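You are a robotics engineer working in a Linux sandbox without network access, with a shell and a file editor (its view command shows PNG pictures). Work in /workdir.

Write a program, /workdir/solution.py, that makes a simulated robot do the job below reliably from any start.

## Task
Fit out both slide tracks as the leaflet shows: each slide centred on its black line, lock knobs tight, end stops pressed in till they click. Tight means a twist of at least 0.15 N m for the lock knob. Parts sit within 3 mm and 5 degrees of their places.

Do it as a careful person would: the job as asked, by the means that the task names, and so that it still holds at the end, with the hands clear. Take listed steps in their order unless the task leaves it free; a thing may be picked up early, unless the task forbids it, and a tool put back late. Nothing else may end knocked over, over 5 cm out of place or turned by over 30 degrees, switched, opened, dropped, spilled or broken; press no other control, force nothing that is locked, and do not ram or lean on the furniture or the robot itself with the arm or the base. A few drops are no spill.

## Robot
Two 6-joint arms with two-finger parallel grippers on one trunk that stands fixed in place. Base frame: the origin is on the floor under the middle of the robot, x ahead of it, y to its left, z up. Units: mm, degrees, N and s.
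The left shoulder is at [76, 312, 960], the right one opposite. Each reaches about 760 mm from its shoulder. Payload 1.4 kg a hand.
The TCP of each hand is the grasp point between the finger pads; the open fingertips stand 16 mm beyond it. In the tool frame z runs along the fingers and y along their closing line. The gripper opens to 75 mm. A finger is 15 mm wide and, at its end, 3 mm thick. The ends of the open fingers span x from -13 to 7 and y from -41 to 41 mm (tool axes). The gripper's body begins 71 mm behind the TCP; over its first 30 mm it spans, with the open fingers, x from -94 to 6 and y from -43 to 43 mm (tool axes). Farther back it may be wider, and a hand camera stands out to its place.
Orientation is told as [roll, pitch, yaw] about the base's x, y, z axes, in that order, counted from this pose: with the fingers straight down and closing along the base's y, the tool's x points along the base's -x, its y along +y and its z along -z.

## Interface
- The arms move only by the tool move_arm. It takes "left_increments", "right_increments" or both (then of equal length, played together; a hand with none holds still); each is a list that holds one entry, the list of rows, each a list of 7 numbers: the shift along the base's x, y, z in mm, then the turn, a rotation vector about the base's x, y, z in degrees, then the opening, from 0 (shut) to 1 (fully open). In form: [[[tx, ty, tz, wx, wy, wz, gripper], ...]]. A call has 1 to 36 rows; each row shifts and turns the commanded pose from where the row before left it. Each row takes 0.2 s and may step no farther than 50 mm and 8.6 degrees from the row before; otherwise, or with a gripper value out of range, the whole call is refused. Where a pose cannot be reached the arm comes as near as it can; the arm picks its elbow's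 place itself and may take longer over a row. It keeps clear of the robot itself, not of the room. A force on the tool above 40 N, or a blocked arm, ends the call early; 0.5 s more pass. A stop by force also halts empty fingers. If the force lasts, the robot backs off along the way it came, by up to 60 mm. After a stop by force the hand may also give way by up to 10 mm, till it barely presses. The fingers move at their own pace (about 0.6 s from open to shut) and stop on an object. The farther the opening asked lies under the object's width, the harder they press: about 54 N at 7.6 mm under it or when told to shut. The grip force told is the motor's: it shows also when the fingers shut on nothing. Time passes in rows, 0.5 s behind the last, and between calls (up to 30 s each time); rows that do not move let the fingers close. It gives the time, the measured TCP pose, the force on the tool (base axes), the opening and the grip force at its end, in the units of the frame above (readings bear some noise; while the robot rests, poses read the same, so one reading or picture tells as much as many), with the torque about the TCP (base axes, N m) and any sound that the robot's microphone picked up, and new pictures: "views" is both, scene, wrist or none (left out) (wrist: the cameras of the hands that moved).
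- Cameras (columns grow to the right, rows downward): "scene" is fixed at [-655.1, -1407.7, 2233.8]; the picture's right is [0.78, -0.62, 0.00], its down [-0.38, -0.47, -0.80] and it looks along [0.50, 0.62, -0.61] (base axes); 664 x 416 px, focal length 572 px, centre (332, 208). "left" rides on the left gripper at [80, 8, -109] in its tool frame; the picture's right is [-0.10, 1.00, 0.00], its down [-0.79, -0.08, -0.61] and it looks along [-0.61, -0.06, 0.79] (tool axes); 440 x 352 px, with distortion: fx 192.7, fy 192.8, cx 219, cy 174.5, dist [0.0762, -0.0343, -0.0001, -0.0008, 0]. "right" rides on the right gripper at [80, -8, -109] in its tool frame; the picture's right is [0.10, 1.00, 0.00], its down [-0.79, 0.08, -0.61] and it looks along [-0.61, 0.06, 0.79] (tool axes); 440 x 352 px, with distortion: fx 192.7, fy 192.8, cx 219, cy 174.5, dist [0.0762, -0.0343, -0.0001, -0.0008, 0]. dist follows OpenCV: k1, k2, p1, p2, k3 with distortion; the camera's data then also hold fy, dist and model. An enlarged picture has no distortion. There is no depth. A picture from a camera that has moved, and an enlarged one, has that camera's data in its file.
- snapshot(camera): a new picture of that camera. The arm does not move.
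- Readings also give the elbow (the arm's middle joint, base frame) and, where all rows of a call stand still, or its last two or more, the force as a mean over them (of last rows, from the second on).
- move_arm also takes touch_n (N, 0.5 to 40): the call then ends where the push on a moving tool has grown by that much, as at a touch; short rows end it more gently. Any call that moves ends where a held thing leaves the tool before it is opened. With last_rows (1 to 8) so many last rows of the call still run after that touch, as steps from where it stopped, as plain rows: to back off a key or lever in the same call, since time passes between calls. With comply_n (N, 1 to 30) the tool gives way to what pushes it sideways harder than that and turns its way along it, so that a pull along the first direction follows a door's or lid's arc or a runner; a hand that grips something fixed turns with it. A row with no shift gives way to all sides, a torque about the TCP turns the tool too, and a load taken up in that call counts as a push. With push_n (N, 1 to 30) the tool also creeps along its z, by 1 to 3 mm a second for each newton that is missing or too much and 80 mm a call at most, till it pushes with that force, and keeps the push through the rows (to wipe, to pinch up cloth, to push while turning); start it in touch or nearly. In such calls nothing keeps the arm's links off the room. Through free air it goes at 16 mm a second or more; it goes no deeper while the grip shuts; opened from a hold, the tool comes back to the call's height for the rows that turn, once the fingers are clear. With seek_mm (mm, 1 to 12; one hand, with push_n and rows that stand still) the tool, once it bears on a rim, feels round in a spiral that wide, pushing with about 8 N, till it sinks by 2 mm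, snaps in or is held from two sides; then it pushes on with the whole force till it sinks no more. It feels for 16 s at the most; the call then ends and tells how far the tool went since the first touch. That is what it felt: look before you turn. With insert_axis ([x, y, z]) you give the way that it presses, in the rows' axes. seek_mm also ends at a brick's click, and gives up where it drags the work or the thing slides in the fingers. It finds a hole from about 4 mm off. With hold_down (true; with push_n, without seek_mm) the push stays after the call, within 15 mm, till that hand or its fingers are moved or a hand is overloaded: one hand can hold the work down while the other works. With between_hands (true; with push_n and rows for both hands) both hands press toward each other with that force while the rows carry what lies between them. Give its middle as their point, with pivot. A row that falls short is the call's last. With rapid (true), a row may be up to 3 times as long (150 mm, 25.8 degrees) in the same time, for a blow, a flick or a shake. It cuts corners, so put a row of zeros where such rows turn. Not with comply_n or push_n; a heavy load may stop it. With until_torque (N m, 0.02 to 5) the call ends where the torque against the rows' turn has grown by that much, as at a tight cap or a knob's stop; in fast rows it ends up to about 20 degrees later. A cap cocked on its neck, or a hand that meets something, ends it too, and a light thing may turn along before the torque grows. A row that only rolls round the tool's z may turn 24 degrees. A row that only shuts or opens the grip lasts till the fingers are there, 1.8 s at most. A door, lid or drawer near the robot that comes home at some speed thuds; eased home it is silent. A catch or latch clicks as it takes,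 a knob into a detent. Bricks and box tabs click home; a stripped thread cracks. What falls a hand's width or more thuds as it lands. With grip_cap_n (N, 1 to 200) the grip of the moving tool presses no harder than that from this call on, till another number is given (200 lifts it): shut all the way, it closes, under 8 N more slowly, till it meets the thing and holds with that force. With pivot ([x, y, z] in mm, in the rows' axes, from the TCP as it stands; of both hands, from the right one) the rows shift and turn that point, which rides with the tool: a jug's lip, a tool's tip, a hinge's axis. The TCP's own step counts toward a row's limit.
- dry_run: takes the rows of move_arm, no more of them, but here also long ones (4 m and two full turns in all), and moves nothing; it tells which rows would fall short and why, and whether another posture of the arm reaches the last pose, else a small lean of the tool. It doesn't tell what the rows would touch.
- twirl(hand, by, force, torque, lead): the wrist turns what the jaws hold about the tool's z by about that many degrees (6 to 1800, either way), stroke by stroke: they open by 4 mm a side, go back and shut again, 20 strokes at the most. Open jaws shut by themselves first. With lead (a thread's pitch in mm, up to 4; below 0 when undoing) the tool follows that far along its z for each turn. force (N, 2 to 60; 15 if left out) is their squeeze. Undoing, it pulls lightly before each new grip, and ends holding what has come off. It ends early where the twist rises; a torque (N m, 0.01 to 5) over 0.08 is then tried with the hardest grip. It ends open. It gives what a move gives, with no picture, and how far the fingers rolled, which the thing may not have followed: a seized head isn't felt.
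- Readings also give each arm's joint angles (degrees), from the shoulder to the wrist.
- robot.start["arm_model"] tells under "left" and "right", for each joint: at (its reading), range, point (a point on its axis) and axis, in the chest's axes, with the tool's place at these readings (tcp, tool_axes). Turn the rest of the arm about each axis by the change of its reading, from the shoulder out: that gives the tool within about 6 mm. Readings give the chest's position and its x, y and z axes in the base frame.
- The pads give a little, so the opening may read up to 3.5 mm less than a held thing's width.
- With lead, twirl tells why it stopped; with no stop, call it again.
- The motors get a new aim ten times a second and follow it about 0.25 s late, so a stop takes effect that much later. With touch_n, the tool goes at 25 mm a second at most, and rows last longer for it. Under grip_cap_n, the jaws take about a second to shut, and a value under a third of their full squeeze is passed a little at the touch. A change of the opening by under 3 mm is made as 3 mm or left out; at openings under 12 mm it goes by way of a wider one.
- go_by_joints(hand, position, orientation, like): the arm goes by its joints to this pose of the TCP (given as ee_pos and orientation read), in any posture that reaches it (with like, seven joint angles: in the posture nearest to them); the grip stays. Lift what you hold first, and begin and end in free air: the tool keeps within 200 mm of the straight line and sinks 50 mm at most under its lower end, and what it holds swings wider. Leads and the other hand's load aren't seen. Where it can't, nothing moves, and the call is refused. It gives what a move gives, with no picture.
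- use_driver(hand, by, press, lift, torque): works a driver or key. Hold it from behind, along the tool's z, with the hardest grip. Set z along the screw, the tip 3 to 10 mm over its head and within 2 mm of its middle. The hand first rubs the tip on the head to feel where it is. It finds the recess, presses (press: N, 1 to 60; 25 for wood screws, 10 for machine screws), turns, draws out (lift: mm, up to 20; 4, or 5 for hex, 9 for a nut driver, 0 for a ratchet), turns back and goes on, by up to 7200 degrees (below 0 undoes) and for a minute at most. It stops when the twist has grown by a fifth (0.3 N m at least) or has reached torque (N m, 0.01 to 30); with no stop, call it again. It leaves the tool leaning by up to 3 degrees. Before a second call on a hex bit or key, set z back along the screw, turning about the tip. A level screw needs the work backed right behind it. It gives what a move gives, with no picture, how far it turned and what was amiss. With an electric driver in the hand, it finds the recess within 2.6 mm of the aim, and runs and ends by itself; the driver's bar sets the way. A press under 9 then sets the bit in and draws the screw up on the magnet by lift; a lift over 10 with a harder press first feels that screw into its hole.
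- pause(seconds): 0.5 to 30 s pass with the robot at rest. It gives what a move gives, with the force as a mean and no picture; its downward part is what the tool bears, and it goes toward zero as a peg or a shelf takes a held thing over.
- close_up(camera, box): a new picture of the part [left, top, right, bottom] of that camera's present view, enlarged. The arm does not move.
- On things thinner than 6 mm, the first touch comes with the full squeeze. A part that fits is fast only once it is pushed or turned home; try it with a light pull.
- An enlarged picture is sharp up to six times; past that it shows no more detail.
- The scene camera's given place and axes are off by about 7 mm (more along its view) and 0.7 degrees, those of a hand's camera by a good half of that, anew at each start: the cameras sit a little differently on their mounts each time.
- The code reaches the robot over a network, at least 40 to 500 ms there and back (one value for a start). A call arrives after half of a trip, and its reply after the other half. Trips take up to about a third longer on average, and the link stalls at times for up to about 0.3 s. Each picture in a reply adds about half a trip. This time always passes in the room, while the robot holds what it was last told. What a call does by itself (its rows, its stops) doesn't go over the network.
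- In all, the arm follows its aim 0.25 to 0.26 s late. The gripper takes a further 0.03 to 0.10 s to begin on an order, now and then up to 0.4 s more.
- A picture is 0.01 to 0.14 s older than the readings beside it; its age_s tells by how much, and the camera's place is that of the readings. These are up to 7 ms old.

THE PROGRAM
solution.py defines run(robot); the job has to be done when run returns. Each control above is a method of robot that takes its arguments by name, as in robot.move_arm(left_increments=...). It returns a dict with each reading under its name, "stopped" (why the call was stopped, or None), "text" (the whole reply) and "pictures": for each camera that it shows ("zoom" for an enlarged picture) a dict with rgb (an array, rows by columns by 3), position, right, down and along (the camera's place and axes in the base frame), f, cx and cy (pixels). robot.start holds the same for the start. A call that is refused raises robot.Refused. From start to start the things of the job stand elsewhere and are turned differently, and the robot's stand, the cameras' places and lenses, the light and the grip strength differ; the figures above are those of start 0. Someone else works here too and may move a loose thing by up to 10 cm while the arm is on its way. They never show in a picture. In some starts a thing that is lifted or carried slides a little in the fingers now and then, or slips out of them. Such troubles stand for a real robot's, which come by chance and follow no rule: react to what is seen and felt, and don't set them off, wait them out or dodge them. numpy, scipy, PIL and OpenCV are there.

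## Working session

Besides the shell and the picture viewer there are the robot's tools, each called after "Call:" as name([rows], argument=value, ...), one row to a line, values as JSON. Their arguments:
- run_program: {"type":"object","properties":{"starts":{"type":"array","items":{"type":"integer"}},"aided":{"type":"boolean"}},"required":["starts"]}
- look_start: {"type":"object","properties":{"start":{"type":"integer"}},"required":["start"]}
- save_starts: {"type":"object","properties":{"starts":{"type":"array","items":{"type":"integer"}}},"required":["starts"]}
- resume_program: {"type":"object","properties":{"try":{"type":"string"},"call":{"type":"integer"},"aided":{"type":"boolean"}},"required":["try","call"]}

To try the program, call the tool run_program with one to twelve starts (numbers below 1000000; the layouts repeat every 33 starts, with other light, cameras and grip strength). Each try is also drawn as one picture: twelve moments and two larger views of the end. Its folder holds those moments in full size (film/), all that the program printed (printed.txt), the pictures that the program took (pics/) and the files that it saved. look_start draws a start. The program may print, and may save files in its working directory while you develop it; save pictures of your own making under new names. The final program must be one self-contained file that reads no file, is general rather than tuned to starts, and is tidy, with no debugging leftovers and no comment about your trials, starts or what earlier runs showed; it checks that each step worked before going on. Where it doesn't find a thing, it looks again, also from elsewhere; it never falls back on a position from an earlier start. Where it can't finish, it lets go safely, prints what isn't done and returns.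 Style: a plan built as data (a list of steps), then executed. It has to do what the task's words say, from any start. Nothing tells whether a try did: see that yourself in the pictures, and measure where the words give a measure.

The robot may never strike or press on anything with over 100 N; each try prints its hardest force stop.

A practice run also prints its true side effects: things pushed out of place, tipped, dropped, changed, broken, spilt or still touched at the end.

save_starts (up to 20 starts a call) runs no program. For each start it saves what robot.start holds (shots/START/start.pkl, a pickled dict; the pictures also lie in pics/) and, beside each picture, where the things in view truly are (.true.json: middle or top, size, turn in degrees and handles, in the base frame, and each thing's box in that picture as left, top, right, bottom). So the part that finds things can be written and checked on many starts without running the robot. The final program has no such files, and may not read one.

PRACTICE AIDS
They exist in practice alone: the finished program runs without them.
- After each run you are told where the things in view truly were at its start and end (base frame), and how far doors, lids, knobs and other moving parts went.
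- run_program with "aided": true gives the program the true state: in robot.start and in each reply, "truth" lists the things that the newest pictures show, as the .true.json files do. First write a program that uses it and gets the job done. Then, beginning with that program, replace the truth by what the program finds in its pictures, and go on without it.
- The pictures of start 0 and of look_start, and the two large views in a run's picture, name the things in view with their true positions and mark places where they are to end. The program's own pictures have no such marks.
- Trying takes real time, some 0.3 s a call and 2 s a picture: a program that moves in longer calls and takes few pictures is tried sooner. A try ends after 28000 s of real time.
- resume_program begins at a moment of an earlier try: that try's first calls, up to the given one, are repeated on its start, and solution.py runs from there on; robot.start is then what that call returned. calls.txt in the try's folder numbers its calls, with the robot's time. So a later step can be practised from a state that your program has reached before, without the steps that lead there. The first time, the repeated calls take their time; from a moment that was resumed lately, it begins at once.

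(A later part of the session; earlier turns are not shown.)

```bash
cd /workdir; ls; wc -l src/*.py exp/*.py; cat build.sh; cat src/a_geom.py src/b_vision.py
```

```text
build.sh
dev.txt
exp
old
pics
runs
shots
solution.py
src
start0
tmp
  127 src/a_geom.py
  289 src/b_vision.py
  128 src/c_models.py
  218 src/d_arm.py
  376 src/e_bench.py
  109 src/f_plan.py
  137 src/g_hands.py
   82 src/h_fit.py
  109 exp/dev.py
   32 exp/e1.py
   31 exp/e2.py
   34 exp/e3.py
   17 exp/e4.py
   52 exp/h.py
    8 exp/s1.py
   12 exp/s2.py
 1761 total
#!/bin/bash
# build.sh [exp files...] : no args = final program
cd /workdir; cat src/[a-z]_*.py $(for f in "$@"; do echo exp/$f.py; done) > solution.py; python -c "import solution" && wc -l solution.py; rm -rf __pycache__
"""Fits out two slide tracks with end stops, slides and lock knobs, as the leaflet shows.

All places are in the board's frame: origin in the middle of its top, y along the tracks toward the lettering,
z up. Each arm learns its own errors from pictures of the board, and every part is located in the hand's camera
before it is gripped, while it is held and after it is let go. Units: mm, degrees, N.
"""
import itertools
import math
from dataclasses import dataclass, field

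import cv2
import numpy as np
from scipy.spatial import ConvexHull
from scipy.spatial.transform import Rotation


# ---------------------------------------------------------------- frames and the arm's kinematics

X, Y, Z = np.eye(3)
inv = np.linalg.inv
norm = np.linalg.norm


def unit(vector):
    return np.asarray(vector, float) / norm(vector)


def rot(vector):
    return cv2.Rodrigues(np.radians(np.asarray(vector, float)))[0]


def rotvec(matrix):
    return Rotation.from_matrix(matrix[:3, :3]).as_rotvec(degrees=True)


def pose(position=(0, 0, 0), rotation=None):
    frame = np.eye(4)
    frame[:3, 3] = position
    if rotation is not None:
        frame[:3, :3] = rotation
    return frame


def turn(axis, degrees):
    """Frames turned about the x, y or z axis (0, 1, 2)."""
    angle = np.radians(degrees)
    frames = np.tile(np.eye(4), np.shape(angle) + (1, 1))
    a, b = (axis + 1) % 3, (axis + 2) % 3
    frames[..., a, a] = frames[..., b, b] = np.cos(angle)
    frames[..., b, a] = np.sin(angle)
    frames[..., a, b] = -np.sin(angle)
    return frames


def apply(frame, points):
    points = np.asarray(points, float)
    shift = frame[..., None, :3, 3] if points.ndim > 1 else frame[..., :3, 3]
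    return points @ frame[..., :3, :3].swapaxes(-1, -2) + shift


def nudged(frame, step):
    """The frame shifted and turned in its own axes."""
    return frame @ pose(step[:3], rot(step[3:]))


def offset(frame, other):
    """The step, in the frame's axes, that takes it to the other one."""
    change = inv(frame) @ other
    return np.concatenate([change[:3, 3], rotvec(change)])


def difference(frame, other):
    """The shift and the turn, in the outer axes, that take a frame to the other one."""
    return np.concatenate([other[:3, 3] - frame[:3, 3], rotvec(other[:3, :3] @ frame[:3, :3].T)])


def turn_between(a, b):
    """The shortest rotation that takes direction a to direction b."""
    axis = np.cross(unit(a), unit(b))
    sine = norm(axis)
    return np.eye(3) if sine < 1e-9 else rot(axis / sine * math.degrees(math.atan2(sine, unit(a) @ unit(b))))


def heading(vector):
    return math.degrees(math.atan2(vector[1], vector[0]))


TOOL_DOWN = turn(1, 180.0)
SHOULDER = {"left": pose([60, 300, 960]), "right": pose([60, -300, 960])}
SHOULDER_OUT, UPPER_ARM, FOREARM, ELBOW_BEND, WRIST = 20.0, 264.0, 252.2, 13.76, 73.4
WRIST_IN_TOOL = np.array([-44.0, 0.0, -166.9])
LINKS = [(2, pose(), 0.0), (1, pose(X * SHOULDER_OUT), 0.0), (1, pose(Z * UPPER_ARM), -ELBOW_BEND),
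         (1, pose(Z * FOREARM), ELBOW_BEND), (0, pose(Z * WRIST), 0.0), (2, pose(), 0.0)]
JOINT_LOW = np.array([-148.0, -88.0, 2.0, -88.0, -88.0, -118.0])
JOINT_HIGH = np.array([148.0, 118.0, 175.0, 88.0, 88.0, 118.0])


def link_frames(joints):
    """The frames behind the six joints and then the tool's, in the shoulder's frame."""
    frames = [pose()]
    for k, (axis, shift, bend) in enumerate(LINKS):
        frames.append(frames[-1] @ shift @ turn(axis, joints[..., k] + bend))
    return frames[1:] + [frames[-1] @ pose(-WRIST_IN_TOOL)]


def joints_for(tool):
    """The joint angles for tool poses in the shoulder's frame; not a number beyond the arm's length."""
    x, y, z = np.moveaxis(apply(tool, WRIST_IN_TOOL), -1, 0)
    swing = np.arctan2(y, x)
    local = turn(2, -np.degrees(swing)) @ tool
    pitch = np.arctan2(local[..., 0, 2], local[..., 2, 2]) % (2 * np.pi)
    side = -np.arcsin(np.clip(local[..., 1, 2], -1, 1))
    roll = np.arctan2(local[..., 1, 0], local[..., 1, 1])
    out, up = np.hypot(x, y) - SHOULDER_OUT - WRIST * np.sin(pitch), z - WRIST * np.cos(pitch)
    cosine = (out ** 2 + up ** 2 - UPPER_ARM ** 2 - FOREARM ** 2) / (2 * UPPER_ARM * FOREARM)
    bend = np.arccos(np.where(np.abs(cosine) <= 1, cosine, np.nan))
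    shoulder = np.arctan2(out, up) - np.arctan2(FOREARM * np.sin(bend), UPPER_ARM + FOREARM * cosine)
    elbow = bend + math.radians(ELBOW_BEND)
    return np.degrees(np.stack([swing, shoulder, elbow, pitch - shoulder - elbow, side, roll], axis=-1))


def tool_jacobian(joints):
    """Shift and turn of the tool, in the shoulder's axes, for one degree of each joint."""
    frames = link_frames(joints)
    axes = np.array([frame[:3, axis] for frame, (axis, _, _) in zip(frames, LINKS)])
    levers = frames[-1][:3, 3] - np.array([frame[:3, 3] for frame in frames[:-1]])
    return np.hstack([np.radians(np.cross(axes, levers)), axes]).T


# ---------------------------------------------------------------- shapes and their edges

class Solid:
    """A convex body: its bounding planes and its edges (start, end, two face normals, rounding, outline side)."""

    def __init__(self, corners, edges=(), rounding=0.0):
        self.corners = np.asarray(corners, float)
        self.planes = np.unique(ConvexHull(self.corners).equations.round(5), axis=0)
        self.edges = edges
        self.rounding = rounding


def prism(outline, z0, z1, rounding=0.0):
    """An upright prism over a counter-clockwise outline."""
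    low = np.array([[x, y, z0] for x, y in outline], float)
    high = low + Z * (z1 - z0)
    out = [unit(np.cross(low[(i + 1) % len(low)] - low[i], Z)) for i in range(len(low))]
    edges = []
    for i in range(len(low)):
        j = (i + 1) % len(low)
        edges += [(low[i], low[j], out[i], -Z, rounding, 0), (high[i], high[j], out[i], Z, rounding, 0),
                  (low[j], high[j], out[i], out[j], rounding, 0)]
    return Solid(np.vstack([low, high]), edges, rounding)


def box(x0, x1, y0, y1, z0, z1, rounding=0.0):
    (x0, x1), (y0, y1) = sorted((x0, x1)), sorted((y0, y1))
    return prism([(x0, y0), (x1, y0), (x1, y1), (x0, y1)], z0, z1, rounding)


def ring(centre, radius, a=X, b=Y, count=16):
    angles = np.linspace(0, 2 * np.pi, count, endpoint=False)[:, None]
    return np.asarray(centre, float) + radius / math.cos(math.pi / count) * (np.cos(angles) * a + np.sin(angles) * b)


def stroke(start, end, normal=Z):
    return np.asarray(start, float), np.asarray(end, float), normal, normal, 0.0, 0


def drawn(loop, normal):
    """The edges of a closed line on a flat face."""
    return [stroke(a, b, normal) for a, b in zip(loop, np.roll(loop, -1, axis=0))]


def cylinder(x, y, radius, z0, z1):
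    low, high = np.array([x, y, z0], float), np.array([x, y, z1], float)
    count = 16 if radius < 6 else 28
    edges = drawn(ring(low, radius, count=count), -Z) + drawn(ring(high, radius, count=count), Z)
    edges += [(low, high, X, X, radius, side) for side in (1, -1)]
    return Solid(np.vstack([ring(low, 0.98 * radius), ring(high, 0.98 * radius)]), edges)


def plain(solid):
    """The solid without edges: it only hides what is behind it."""
    return Solid(solid.corners)


class Shape:
    """A union of solids, with points strung along the edges that a camera can see."""

    def __init__(self, solids, lines=(), spacing=1.5):
        self.solids = solids
        self.corners = np.vstack([solid.corners for solid in solids])
        self.middle = (self.corners.min(0) + self.corners.max(0)) / 2
        self.planes = np.vstack([solid.planes for solid in solids])
        self.first_plane = np.cumsum([0] + [len(solid.planes) for solid in solids[:-1]])
        self.slack = np.concatenate([np.full(len(s.planes), 0.15 + 0.4 * s.rounding) for s in solids])
        edges = [edge for solid in solids for edge in solid.edges] + list(lines)
        if edges:
            self.string_points(edges, spacing)

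    def string_points(self, edges, spacing):
        start, end, first, second, rounding, side = (np.array(column, float) for column in zip(*edges))
        counts = np.maximum(1, norm(end - start, axis=1) // spacing).astype(int)
        edge = np.repeat(np.arange(len(counts)), counts)
        share = np.concatenate([(np.arange(count) + 0.5) / count for count in counts])
        points = start[edge] + share[:, None] * (end - start)[edge]
        across, outward = 0.4 * (first - second)[edge], 0.4 * (first + second)[edge]
        sharp = norm(across, axis=1) > 0.01
        seam = sharp & (self.contains(points + across) | self.contains(points - across)) & ~self.contains(points + outward)
        edge, self.points = edge[~seam], points[~seam]
        self.tangents = ((end - start) / norm(end - start, axis=1)[:, None])[edge]
        self.first, self.second, self.rounding, self.side = first[edge], second[edge], rounding[edge], side[edge]

    def contains(self, points):
        height = points @ self.planes[:, :3].T + self.planes[:, 3]
        return np.maximum.reduceat(height, self.first_plane, axis=1).min(1) < 0

    def hides(self, points, eye):
        """Which points the shape covers as seen from the eye (all in the shape's axes)."""
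        here = points @ self.planes[:, :3].T + self.planes[:, 3] + self.slack
        rise = self.planes[:, :3] @ eye + self.planes[:, 3] + self.slack - here
        crossing = -here / np.where(np.abs(rise) < 1e-9, 1e-9, rise)
        enter = np.maximum.reduceat(np.where(rise < 0, crossing, 0.0), self.first_plane, axis=1)
        leave = np.minimum.reduceat(np.where(rise >= 0, crossing, 1.0), self.first_plane, axis=1)
        return (np.maximum(enter, 0) < np.minimum(leave, 1)).any(1)

    def seen_from(self, eye):
        """The visible edge points, moved onto the rounded outline, and their directions."""
        ray = self.points - eye
        outward = self.first + self.second
        aside = np.cross(self.tangents, ray)
        aside /= norm(aside, axis=1)[:, None] + 1e-9
        round_side = self.side != 0
        aside *= np.where(round_side, self.side, np.sign((aside * outward).sum(1)))[:, None]
        on_outline = round_side | ((self.first * ray).sum(1) * (self.second * ray).sum(1) < 0)
        bulge = np.where(on_outline[:, None], aside, outward / math.sqrt(2)) - outward * ~round_side[:, None]
        points = self.points + self.rounding[:, None] * bulge
        visible = ~self.hides(points, eye)
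        return points[visible], self.tangents[visible]


# ---------------------------------------------------------------- pictures, and fitting shapes to them

FULL_PICTURE = (0, 0, 440, 352)


class View:
    """An undistorted picture. Covers are (shape, pose in the camera) pairs that may stand in front of things."""

    BINS = 8

    def __init__(self, picture, covers=()):
        self.rgb = np.ascontiguousarray(picture["rgb"], np.uint8)
        self.f = float(picture["f"])
        self.centre = np.array([picture["cx"], picture["cy"]], float) - 0.5
        self.size = np.array(self.rgb.shape[1::-1])
        self.covers = list(covers)
        smooth = cv2.GaussianBlur(np.sqrt(self.rgb.astype(np.float32) + 12) * 22, (0, 0), 0.8)
        self.gx = cv2.Scharr(smooth, cv2.CV_32F, 1, 0) / 32
        self.gy = cv2.Scharr(smooth, cv2.CV_32F, 0, 1) / 32
        self.slope = np.sqrt((self.gx ** 2 + self.gy ** 2).sum(2))
        self.grain = max(0.5, float(np.percentile(self.slope, 30)) * 1.15)
        self.responses = {}

    def project(self, points):
        return points[..., :2] / np.maximum(points[..., 2:], 1.0) * self.f + self.centre

    def ray(self, pixel):
        return np.append((np.asarray(pixel) - self.centre) / self.f, 1.0)

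    def shows(self, points, covers=()):
        """Which points (camera axes) are in the picture and not covered."""
        pixels = self.project(points)
        shown = (points[:, 2] > 15) & (pixels > 2).all(1) & (pixels < self.size - 3).all(1)
        for shape, frame in self.covers + list(covers):
            back = inv(frame)
            shown[shown] = ~shape.hides(apply(back, points[shown]), back[:3, 3])
        return shown

    def silhouette(self, placed):
        """A mask of the pixels that these (shape, pose in the camera) pairs fill."""
        mask = np.zeros(self.rgb.shape[:2], np.uint8)
        for shape, frame in placed:
            for solid in shape.solids:
                corners = apply(frame, solid.corners)
                if corners[:, 2].max() > 15:
                    cv2.fillConvexPoly(mask, cv2.convexHull(self.project(corners).round().astype(np.int32)), 1)
        return mask

    def outline(self, shape, frame, covers=()):
        """The visible edge points of a shape at this pose in the camera: in its axes, as pixels, and their normals."""
        points, tangents = shape.seen_from(inv(frame)[:3, 3])
        placed = apply(frame, points)
        pixels = self.project(placed)
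        along = self.project(placed + 0.1 * tangents @ frame[:3, :3].T) - pixels
        length = norm(along, axis=1)
        keep = self.shows(placed, covers) & (length * placed[:, 2] > 0.025 * self.f)
        return points[keep], pixels[keep], along[keep, ::-1] * [1, -1] / length[keep, None]

    def edges_near(self, pixels, normals, reach):
        """Offsets along each normal at which the picture has an edge of that direction, and their clearness."""
        steps = np.arange(-reach - 1, reach + 2, dtype=np.float32)
        grid = (pixels[:, None] + steps[None, :, None] * normals[:, None]).astype(np.float32)
        gx, gy = (cv2.remap(g, grid, None, cv2.INTER_CUBIC) for g in (self.gx, self.gy))
        nx, ny = normals[:, None, None, 0], normals[:, None, None, 1]
        across = norm(gx * nx + gy * ny, axis=2)
        along = norm(gx * ny - gy * nx, axis=2)[:, 1:-1]
        before, here, after = across[:, :-2], across[:, 1:-1], across[:, 2:]
        peak = (here > before) & (here >= after) & (here > 2.2 * along)
        offsets = steps[1:-1] + 0.5 * (after - before) / np.maximum(2 * here - before - after, 1e-6) * peak
        return offsets, peak * np.clip((here / self.grain - 2) / 4, 0, 1)

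    def response(self, shrink):
        """For each edge direction, a shrunken map of how near a clear edge of that direction is."""
        if shrink not in self.responses:
            maps = []
            for angle in np.arange(self.BINS) * np.pi / self.BINS:
                across = norm(self.gx * math.cos(angle) + self.gy * math.sin(angle), axis=2)
                along = norm(self.gy * math.cos(angle) - self.gx * math.sin(angle), axis=2)
                clear = np.clip(((across - 1.7 * along) / self.grain - 1.5) / 5, 0, 1).astype(np.float32)
                clear = cv2.dilate(clear, np.ones((shrink | 1, shrink | 1), np.uint8))
                maps.append(cv2.GaussianBlur(clear, (0, 0), 0.6 * shrink)[::shrink, ::shrink])
            maps = np.array(maps)
            self.responses[shrink] = maps - 0.6 * maps.mean(0)
        return self.responses[shrink]

    def best_swing(self, shape, frame, reach, covers=(), shrink=3):
        """The swing about the camera, of up to reach pixels, that brings a shape onto most edges; and its score."""
        _, pixels, normals = self.outline(shape, frame, covers)
        count = len(pixels)
        if count < 12:
            return pose(), 0.0
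        pixels, normals = pixels[::1 + count // 220], normals[::1 + count // 220]
        maps, reach = self.response(shrink), int(reach / shrink) + 1
        rows, columns = maps.shape[1:]
        bins = np.round(np.arctan2(normals[:, 1], normals[:, 0]) * self.BINS / np.pi).astype(int) % self.BINS
        total = np.zeros((2 * reach + 1, 2 * reach + 1), np.float32)
        for (u, v), k in zip((np.round(pixels / shrink).astype(int) - reach).tolist(), bins.tolist()):
            u0, v0, u1, v1 = max(u, 0), max(v, 0), min(u + 2 * reach + 1, columns), min(v + 2 * reach + 1, rows)
            total[v0 - v:v1 - v, u0 - u:u1 - u] += maps[k, v0:v1, u0:u1]
        shift = (np.array(np.unravel_index(total.argmax(), total.shape))[::-1] - reach) * shrink
        middle = pixels.mean(0)
        swing = turn_between(self.ray(middle), self.ray(middle + shift))
        return pose(rotation=swing), float(total.max()) / len(pixels) * count ** 0.3

    def colour_share(self, mask, colour):
        """The share of the masked pixels that have this colour."""
        hue, saturation, value = cv2.cvtColor(self.rgb, cv2.COLOR_RGB2HSV)[mask > 0].astype(float).T
        if not len(hue):
            return 0.0
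        if colour == "black":
            return float(np.mean(value < 0.62 * np.percentile(self.rgb.max(2), 65)))
        if colour == "pale":
            return float(np.mean((saturation < 100) & (value > 0.3 * np.median(self.rgb.max(2)))))
        middle, width, least = {"yellow": (25, 8, 105), "red": (178, 10, 105), "green": (70, 22, 80)}[colour]
        return float(np.mean((np.abs((hue - middle + 90) % 180 - 90) <= width) & (saturation > least)))


@dataclass
class Fit:
    frame: np.ndarray
    score: float = 0.0
    count: int = 0
    information: np.ndarray = field(default_factory=lambda: np.zeros((6, 6)))

    @property
    def merit(self):
        return (self.score - 0.3) * self.count ** 0.4


def spread(shift, angle, axes=np.eye(3)):
    """The covariance of a pose with these standard errors along and about the given axes."""
    both = np.kron(np.eye(2), axes)
    return both @ np.diag(np.concatenate([np.broadcast_to(shift, 3), np.broadcast_to(angle, 3)]) ** 2.0) @ both.T


def carried(frame, covariance):
    """A pose's covariance in a frame's own axes, told in the outer ones."""
    adjoint = np.kron(np.eye(2), frame[:3, :3])
    adjoint[:3, 3:] = np.radians(np.cross(frame[:3, 3], frame[:3, :3].T).T)
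    return adjoint @ covariance @ adjoint.T


def fit_shape(views, shape, frame, covariance, reaches=(8, 5, 3, 2), anchor=None, covers=()):
    """Refines a shape's pose in the camera so that its edges lie on those of the pictures (all from one place).

    The covariance, in the shape's axes, ties the pose to the anchor. The score is the share of the outline that
    found an edge.
    """
    anchor, prior = frame if anchor is None else anchor, inv(covariance)
    for reach in reaches:
        found = []
        for view in views:
            points, pixels, normals = view.outline(shape, frame, covers)
            if len(points):
                offsets, clearness = view.edges_near(pixels, normals, reach)
                targets = offsets + ((pixels - view.centre) * normals).sum(1)[:, None]
                found.append((points, normals * view.f, targets, clearness))
        if sum(len(item[0]) for item in found) < 12:
            return Fit(frame)
        points, normals, targets, clearness = (np.concatenate(column) for column in zip(*found))
        rows = np.arange(len(points))
        for width in np.geomspace(0.8 * reach, max(0.7, 0.25 * reach), 5):
            placed = apply(frame, points)
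            reading = (placed[:, :2] * normals).sum(1) / placed[:, 2]
            misses = targets - reading[:, None]
            weights = clearness / (1 + (misses / width) ** 2) ** 2
            pick = weights.argmax(1)
            miss, weight = misses[rows, pick], weights[rows, pick] / (2 * width) ** 2
            slope = (np.column_stack([normals, -reading]) / placed[:, 2:]) @ frame[:3, :3]
            jacobian = np.hstack([slope, np.radians(np.cross(points, slope))])
            information = (jacobian.T * weight) @ jacobian
            pull = (jacobian.T * weight) @ miss + prior @ offset(frame, anchor)
            frame = nudged(frame, np.linalg.solve(information + prior, pull))
    score = np.minimum(2 * clearness[rows, pick], 1) * (np.abs(miss) < 1.5)
    return Fit(frame, float(score.mean()), len(points), information)
```

```bash
cd /workdir; cat src/c_models.py src/d_arm.py
```

```text
# ---------------------------------------------------------------- the bench and the parts

BENCH = -12.0
BENCH_LOW, BENCH_HIGH = np.array([-240.0, -640.0]), np.array([335.0, 468.0])
BOARD_HALF = np.array([95.0, 230.0])
TRACK_X, TRACK_TOP, TRACK_END, STOP_Y = 48.0, 12.0, 150.0, 128.0
BOSS = np.array([18.6, 0.0, 31.5])
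PIN_TIP = np.array([0.0, 0.0, -35.0])
SIDES = (1, -1)


def board_shape():
    solids, lines = [box(-95, 95, -230, 230, BENCH, 0)], []
    for x in (TRACK_X, -TRACK_X):
        solids += [box(x - 12, x + 12, -141.5, 141.5, 7, TRACK_TOP), plain(box(x - 5, x + 5, -141.5, 141.5, 0, 7))]
        for s in SIDES:
            nose = [(12, 141.5), (9, TRACK_END), (-9, TRACK_END), (-12, 141.5)]
            solids.append(prism([(x + s * across, s * along) for across, along in nose], 7, TRACK_TOP))
            lines += drawn(ring((x, s * STOP_Y, TRACK_TOP), 3.5, count=12), Z)
    for y in (-75, 0, 75):
        lines += drawn([(-91, y - 2, 0), (91, y - 2, 0), (91, y + 2, 0), (-91, y + 2, 0)], Z)
    return Shape(solids, lines, spacing=3.5)


def runner(length):
    """The C-shaped body that every slide has."""
    return [box(-length, length, -17, 17, 12.8, 18, 0.5)] + [
        solid for s in SIDES for solid in (box(-length, length, s * 12.45, s * 17, 6.2, 12.8, 0.5),
                                           box(-length, length, s * 6.5, s * 17, 0, 6.2, 0.5))]


BOARD = board_shape()
SNAP = Shape(runner(16) + [cylinder(0, 0, 7.5, 18, 19.4), plain(cylinder(0, 0, 4.4, 18, 23)), plain(cylinder(0, 0, 3.6, 18, 25))],
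             drawn(ring((0, 0, 25), 3.7), Z) + [stroke((-16, s * 17, z), (16, s * 17, z), s * Y) for s in SIDES for z in (6.2, 12.8)])
EYE = Shape(runner(16) + [box(-14, 14, -5, 5, 18, 40, 0.5)],
            [edge for s in SIDES for edge in drawn(ring((0, s * 5, 29), 6.7, X, Z), s * Y)])
CAR = Shape(runner(31) + [box(-29.2, -5.4, s * 4.6, s * 9.5, 18, 44.3, 0.5) for s in SIDES]
            + [cylinder(BOSS[0], 0, 7.6, 18, BOSS[2])],
            [edge for s in SIDES for edge in drawn(ring((-17.5, s * 9.5, 33.7), 3.5, X, Z), s * Y)]
            + drawn(ring(BOSS, 4.3), Z))
STOP = Shape([box(-12, 12, -17, 17, 12.3, 23.2, 2)] + [box(-12, 12, s * 12.6, s * 17, 0, 12.3, 0.7) for s in SIDES])
KNOB = Shape([cylinder(0, 0, 12.8, -7, 7), cylinder(0, 0, 6, -23.5, -7), cylinder(0, 0, 3, PIN_TIP[2], -23.5)])

HOOD_FRAME = [box(-168, 142, -624, -509, BENCH, 24), box(-170, 130, -640, -513, BENCH, 176)]
NEXT_JOB = [box(-240, 335, -900, -624, BENCH, 40), box(60, 335, -900, -690, BENCH, 260)]
SCREW_BOX, WEBBING, KNOB_BLOCK = box(228, 295, -514, -406, BENCH, 30), cylinder(240, 350, 62, BENCH, 14), \
    box(53, 87, 282, 375, BENCH, 5)
FURNITURE = Shape([plain(solid) for solid in HOOD_FRAME + NEXT_JOB + [SCREW_BOX, WEBBING, KNOB_BLOCK]])
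ROBOT_DECK = Shape([plain(box(-100, 170, -460, 460, 833, 905))])


def leaflet_shape(margin):
    """The leaning leaflet as a ramp of slabs, with the edges of its face."""
    xs = np.linspace(-96, 37, 14)
    solids = [box(a - margin, 96 + margin, -210 - margin, 210 + margin, 0, (b + 96) * 2) for a, b in zip(xs, xs[1:])]
    return Shape([plain(solid) for solid in solids])


LEAFLET, LEAFLET_ANYWHERE = leaflet_shape(4), leaflet_shape(60)
LEAFLET_FACE = Shape([plain(box(0, 1, 0, 1, -2, -1))],
                     drawn([(-96, -210, 0), (37, -210, 265), (37, 210, 265), (-96, 210, 0)], -X), spacing=6)


# ---------------------------------------------------------------- the gripper, in the tool's axes

OPEN, SHUT = 75.0, -2.1
PAD = np.array([0.0, 0.0, 9.0])
FINGER_SECTIONS = [(16, -7, 2.7), (-12, -30, 7.5), (-45, -58, 21.1), (-60, -94, 28), (-71, -94, 28)]


def finger_shape(side):
    """One finger with its pad at y = 0, a little oversize. A section is (z, x of its back, thickness)."""
    rings = [[(x, side * y, z + 0.6) for x in (back - 0.6, 7) for y in (-0.6, thick + 0.6)]
             for z, back, thick in FINGER_SECTIONS]
    return Shape([Solid(a + b) for a, b in zip(rings, rings[1:])])


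def finger_edges(gap):
    """The fingers' outline as the hand's own camera sees it."""
    lines = [((6, 3.1, 13), (6.1, 7, -9.5)), ((6.1, 8.5, -14.5), (6.4, 19, -40)), ((5.5, 0.9, 16), (5.8, 1.9, 16))]
    if gap > 5:
        lines += [((3, 0.1, 15.7), (-4.6, -0.15, 14.8)), ((-10.2, -0.1, 10.9), (-35.3, 1.05, -18.3))]
    return Shape([plain(box(-91, -90, 0, 1, -91, -90))],
                 [stroke(*(np.add(ends, Y * gap / 2) * [1, s, 1]), X) for ends in lines for s in SIDES], spacing=0.9)


FINGERS = {side: finger_shape(side) for side in SIDES}
PALM = Shape([plain(box(-94, 11, -48, 48, -101, -70)), plain(cylinder(-44, 0, 32, -170, -101))])
TIP_POINTS = np.array([(x, y, z) for z, back, thick in ((16, -6, 2.7), (9, -12, 3.9), (2, -18, 5.1), (-5, -24, 6.3))
                       for x in np.linspace(back, 6, 5) for y in (0, thick)])
PAD_POINTS = np.array([(x, 0, z) for z in range(17, -30, -3) for x in np.linspace(0.85 * z - 22, 8, 12)])
FINGER_POINTS = np.array([(x, y, z) for z, back, thick in ((-16, -33, 9), (-30, -45, 15), (-45, -58, 21), (-60, -94, 28))
                          for x in np.linspace(back + 3, 3, 3 - z // 15) for y in (5, thick - 3)])
PALM_POINTS = np.array(list(itertools.product(np.linspace(-94, 6, 7), np.linspace(-43, 43, 6), (-71, -101))))
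BOOM_POINTS = np.linspace((0, 0, -125), (70, 0, -122), 6)
CAMERA_POINTS = np.array([(88, 8, -119), (88, -8, -119)])


def gripper(gap):
    return [(FINGERS[s], pose(Y * s * gap / 2)) for s in SIDES] + [(PALM, pose())]


class Terrain:
    """The height of everything on the bench, on a grid."""

    CELL, CORNER, SIZE = 2.0, np.array([-640.0, -900.0]), np.array([560, 820])

    def __init__(self, placed):
        self.maps = {0: np.full(self.SIZE, BENCH, np.float32)}
        bodies = [apply(frame, solid.corners) for shape, frame in placed for solid in shape.solids]
        for corners in sorted(bodies, key=lambda corners: corners[:, 2].max()):
            cells = ((corners[:, :2] - self.CORNER) / self.CELL * 16)[:, ::-1].astype(np.int32)
            cv2.fillConvexPoly(self.maps[0], cv2.convexHull(np.ascontiguousarray(cells)), float(corners[:, 2].max()), shift=4)

    def height(self, points, radius=0):
        """The greatest height within the radius of each point."""
        if radius not in self.maps:
            size = 2 * int(radius / self.CELL) + 1
            kernel = cv2.getStructuringElement(cv2.MORPH_ELLIPSE if radius < 20 else cv2.MORPH_RECT, (size, size))
            self.maps[radius] = cv2.dilate(self.maps[0], kernel)
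        cells = np.clip(((points[..., :2] - self.CORNER) / self.CELL + 0.5).astype(int), 0, self.SIZE - 1)
        return self.maps[radius][cells[..., 0], cells[..., 1]]

    def headroom(self, points, radius, margin=0):
        """How far balls of that radius (last but one axis) could sink, keeping a margin to the sides."""
        return (points[..., 2] - radius - self.height(points, radius + margin)).min(-1)


# ---------------------------------------------------------------- one arm: its errors, its moves and its camera

class Trouble(Exception):
    """Something went other than planned; a new look may mend it."""


JOINT_LAG = np.array([0.3, 0.7, 0.55, 0.35, 0.4, 0.4])
ERROR_SIZES = np.array([2.0] * 6 + [30.0] * 3 + [1.5, 1.5, 4.0] + [1.0] * 3 + [0.4] * 3)
POSE_NOISE = spread(0.5, 0.1)


def camera_pose(picture):
    left, _, right = np.linalg.svd(np.array([picture["right"], picture["down"], picture["along"]]).T)
    return pose(picture["position"], left @ right)


def rows_through(aims, pace, grip):
    """The rows of move_arm that lead through these joint angles, at most pace mm each."""
    rows = []
    for start, end in zip(aims, aims[1:]):
        count = int(np.abs(end - start).max() // 8) + 1
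        while np.abs(end - start).max() > 1e-6:
            tools = link_frames(np.linspace(start, end, count + 1))[-1]
            steps = np.array([difference(a, b) for a, b in zip(tools, tools[1:])])
            excess = max(norm(steps[:, :3], axis=1).max() / pace, norm(steps[:, 3:], axis=1).max() / min(8.2, pace / 3))
            if excess <= 1:
                rows += [step + [grip] for step in steps.tolist()]
                break
            count = max(count + 1, int(count * excess))
    return rows


class Arm:
    def __init__(self, robot, hand):
        self.robot, self.hand = robot, hand
        self.side = 1 if hand == "left" else -1
        self.read(robot.start)
        self.told_mount = inv(SHOULDER[hand] @ link_frames(self.joints)[-1]) @ camera_pose(robot.start["pictures"][hand])
        self.mount = self.told_mount
        self.base, self.errors, self.mend, self.sightings = SHOULDER[hand], np.zeros(18), pose(), []
        self.aim, self.in_step = self.joints, False
        self.lag = np.array([JOINT_LAG, -JOINT_LAG])
        self.opening, self.load, self.held = OPEN, None, None

    def read(self, reply):
        turned = Rotation.from_euler("xyz", reply[self.hand + "_orientation"], degrees=True).as_matrix()
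        self.joints = joints_for(inv(SHOULDER[self.hand]) @ pose(reply[self.hand + "_ee_pos"], turned) @ TOOL_DOWN)
        self.gap = reply[self.hand + "_finger_gap"]
        self.reply = reply

    # Where the arm truly is. Its errors are six joint offsets, a step of its base and a step of its tool;
    # the mend is what the latest look showed beyond these.

    def frames(self, joints, errors=None):
        base, errors = (self.mend @ self.base, self.errors) if errors is None else (self.base, errors)
        frames = [nudged(base, errors[6:12]) @ frame for frame in link_frames(joints + errors[:6])]
        return frames[:-1] + [nudged(frames[-1], errors[12:])]

    @property
    def tool(self):
        return self.frames(self.joints)[-1]

    @property
    def camera(self):
        return self.tool @ self.mount

    def solve(self, tools):
        base = nudged(self.mend @ self.base, self.errors[6:12])
        return joints_for(inv(base) @ tools @ inv(nudged(pose(), self.errors[12:]))) - self.errors[:6]

    def strain(self, joints):
        """A cost for being near a joint's limit or full stretch; infinite where there is no room to work."""
        room = np.minimum(joints - JOINT_LOW, JOINT_HIGH - joints).min(-1)
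        bend = joints[..., 2] - ELBOW_BEND + min(self.errors[2], 0)
        cost = np.maximum(12 - room, 0) * 0.15 + np.maximum(50 - bend, 0) ** 2 / 300 + np.maximum(bend - 125, 0) * 0.1
        return np.where((room > 3) & (bend > 14), cost, np.inf)

    def headroom(self, terrain, joints, gaps, load=None, margin=0):
        """How far the arm could sink from each of these postures, with the load's points (tool axes) in the hand."""
        frames = self.frames(joints)
        tool = frames[-1]
        aside = (tool[:, :3, 1] * np.reshape(gaps, (-1, 1)) / 2)[:, None]
        groups = [(apply(tool, points * [1, s, 1]) + s * aside, radius)
                  for points, radius in ((TIP_POINTS, 2), (FINGER_POINTS, 6)) for s in SIDES]
        groups += [(apply(tool, PALM_POINTS), 8), (apply(tool, BOOM_POINTS), 12), (apply(tool, CAMERA_POINTS), 18),
                   (apply(frames[5], [(0, 0, 50), (0, 0, 0)]), 36), (apply(frames[3], [(0, 0, 0), (70, 0, 73)]), 44),
                   (apply(frames[2], [(0, 0, 130), (0, 0, 190)]), 44)]
        if load is not None:
            groups.append((apply(tool, load), 2))
        return np.min([terrain.headroom(points, radius, margin) for points, radius in groups], axis=0)

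    # Learning the errors from pictures.

    def learn(self):
        """Fits the errors to all sightings: (joints, the camera's pose as seen, its covariance)."""
        joints = np.array([sighting[0] for sighting in self.sightings])
        back = inv(np.array([sighting[1] for sighting in self.sightings]))
        weights = np.linalg.cholesky(inv(np.array([sighting[2] for sighting in self.sightings]) + POSE_NOISE))

        def misses(errors):
            change = back @ self.frames(joints, errors)[-1] @ self.mount
            steps = np.hstack([change[:, :3, 3], Rotation.from_matrix(change[:, :3, :3]).as_rotvec(degrees=True)])
            return np.einsum("nij,ni->nj", weights, steps)

        for _ in range(4):
            miss = misses(self.errors)
            trust = np.repeat(1 / (1 + (miss ** 2).sum(1) / 25), 6)
            slope = np.array([(misses(self.errors + 0.01 * step) - miss).ravel() / 0.01 for step in np.eye(18)])
            self.information = (slope * trust) @ slope.T + np.diag(ERROR_SIZES ** -2)
            self.errors = self.errors - np.linalg.solve(
                self.information, (slope * trust) @ miss.ravel() + self.errors / ERROR_SIZES ** 2)
        self.mend = pose()

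    def doubt(self):
        """The covariance of the camera's present pose, in its own axes."""
        cameras = [self.frames(self.joints, self.errors + 0.01 * step)[-1] @ self.mount for step in np.eye(19, 18)]
        slope = np.array([offset(cameras[-1], camera) / 0.01 for camera in cameras[:-1]])
        return slope.T @ inv(self.information) @ slope + POSE_NOISE

    def find_fingers(self):
        """Finds how the camera sits on the gripper from the outline of the open and the shut fingers."""
        anchor, covariance = inv(self.told_mount), spread(4, 0.35)
        frame = anchor
        for gap in (SHUT, OPEN):
            self.grip(max(gap, 0))
            view, edges = self.picture((120, 110, 320, 270), covered=False), finger_edges(gap)
            if gap == SHUT:
                frame = view.best_swing(edges, frame, 30)[0] @ frame
            fit = fit_shape([view], edges, frame, covariance, (10, 7, 4, 2, 2), anchor)
            if fit.score < 0.55:
                return False
            anchor = frame = fit.frame
            covariance = inv(inv(covariance) + fit.information) + spread(0.1, 0.02)
        self.mount = inv(frame)
        return True

    def picture(self, area=FULL_PICTURE, covered=True):
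        picture = self.robot.close_up(camera=self.hand, box=[float(edge) for edge in area])["pictures"]["zoom"]
        self.joints = joints_for(inv(SHOULDER[self.hand]) @ camera_pose(picture) @ inv(self.told_mount))
        return View(picture, [(shape, inv(self.mount) @ frame) for shape, frame in gripper(self.gap) if covered])

    def close_up(self, point, radius):
        """A picture of what lies within the radius of a point."""
        x, y, depth = apply(inv(self.camera), point)
        depth = max(depth, 40.0)
        half = np.clip(193 * radius * math.hypot(x, y, depth) / depth ** 2, 30, 176) * np.array([1.25, 1])
        middle = np.clip(np.array([x, y]) / depth * 193 + (219, 174.5), half, FULL_PICTURE[2:] - half)
        return self.picture([*(middle - half), *(middle + half)])

    # Moving. Each joint comes to rest short of its aim, so the aims lie that much beyond the goals.

    def send(self, rows, **options):
        for first in range(0, len(rows), 36):
            reply = self.robot.move_arm(**{self.hand + "_increments": [rows[first:first + 36]]}, **options)
            self.read(reply)
            if reply["stopped"] or any("out of reach" in key for key in reply):
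                self.aim, self.in_step = self.joints, False
                return False
        return True

    def still(self, count=1):
        return [[0.0] * 6 + [self.opening / OPEN]] * count

    def grip(self, opening, **options):
        self.opening = float(np.clip(opening, 0, OPEN))
        return self.send(self.still(2), **options)

    def get_in_step(self):
        """After a call that ended early the robot's aim is unknown; this sets it anew. The hand must be in free air."""
        if not self.in_step:
            tool = SHOULDER[self.hand] @ link_frames(self.joints)[-1] @ TOOL_DOWN
            turned = Rotation.from_matrix(tool[:3, :3]).as_euler("xyz", degrees=True)
            self.aim, self.in_step = self.joints, True
            self.read(self.robot.go_by_joints(hand=self.hand, position=tool[:3, 3].tolist(), orientation=turned.tolist(),
                                              like=list(self.reply[self.hand + "_joint angles"])))

    def drive(self, path, pace=40.0, free=True, **options):
        """Goes through a list of postures. In free air, what it misses the last one by improves the next aims."""
        if not np.isfinite(path).all():
            raise Trouble("a place is out of reach")
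        aims, here = [self.aim], self.joints
        for goal in path:
            way = np.clip((goal - here) / 0.12, -1, 1)
            lag = np.where(way > 0, self.lag[0], self.lag[1]) * np.abs(way)
            if np.abs(here + lag - aims[-1]).max() > 0.3 and np.abs(goal - here).max() > 0.6:
                aims.append(here + lag)
            aims.append(goal + lag)
            here = goal
        aims = np.clip(aims, JOINT_LOW + [0, 0, 16, 0, 0, 0], JOINT_HIGH)
        rows = rows_through(aims, pace, self.opening / OPEN)
        if rows and norm(rows[-1][:3]) > 8:
            rows[-1:] = [[share * step for step in rows[-1][:6]] + rows[-1][6:] for share in (0.7, 0.3)]
        self.aim = aims[-1]
        if not self.send(rows + self.still(), **options):
            return False
        if free:
            self.lag += 0.6 * (here - self.joints) * np.array([way > 0.5, way < -0.5])
            self.lag = np.clip(self.lag, -4 * JOINT_LAG, 4 * JOINT_LAG)
        return True

    def glide(self, goal, pace=15.0, free=True, **options):
        """Takes the tool to a pose in a straight line."""
        start = self.tool
        step = difference(start, goal)
        shares = np.linspace(0, 1, int(max(norm(step[:3]) / 30, norm(step[3:]) / 8)) + 2)[1:]
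        tools = np.array([pose(start[:3, 3] + s * step[:3], rot(s * step[3:]) @ start[:3, :3]) for s in shares])
        if not self.drive(self.solve(tools), pace, free, **options):
            raise Trouble(f"the {self.hand} arm was stopped: {self.reply['stopped'] or 'out of reach'}")

    def settle(self, goal, tolerance, point=PAD, tries=6):
        """Glides to a pose and corrects till a point of the tool is within the tolerance (per axis) of its place."""
        for _ in range(tries):
            self.glide(goal)
            if (np.abs(apply(goal, point) - apply(self.tool, point)) <= tolerance).all():
                return True
        return False
```

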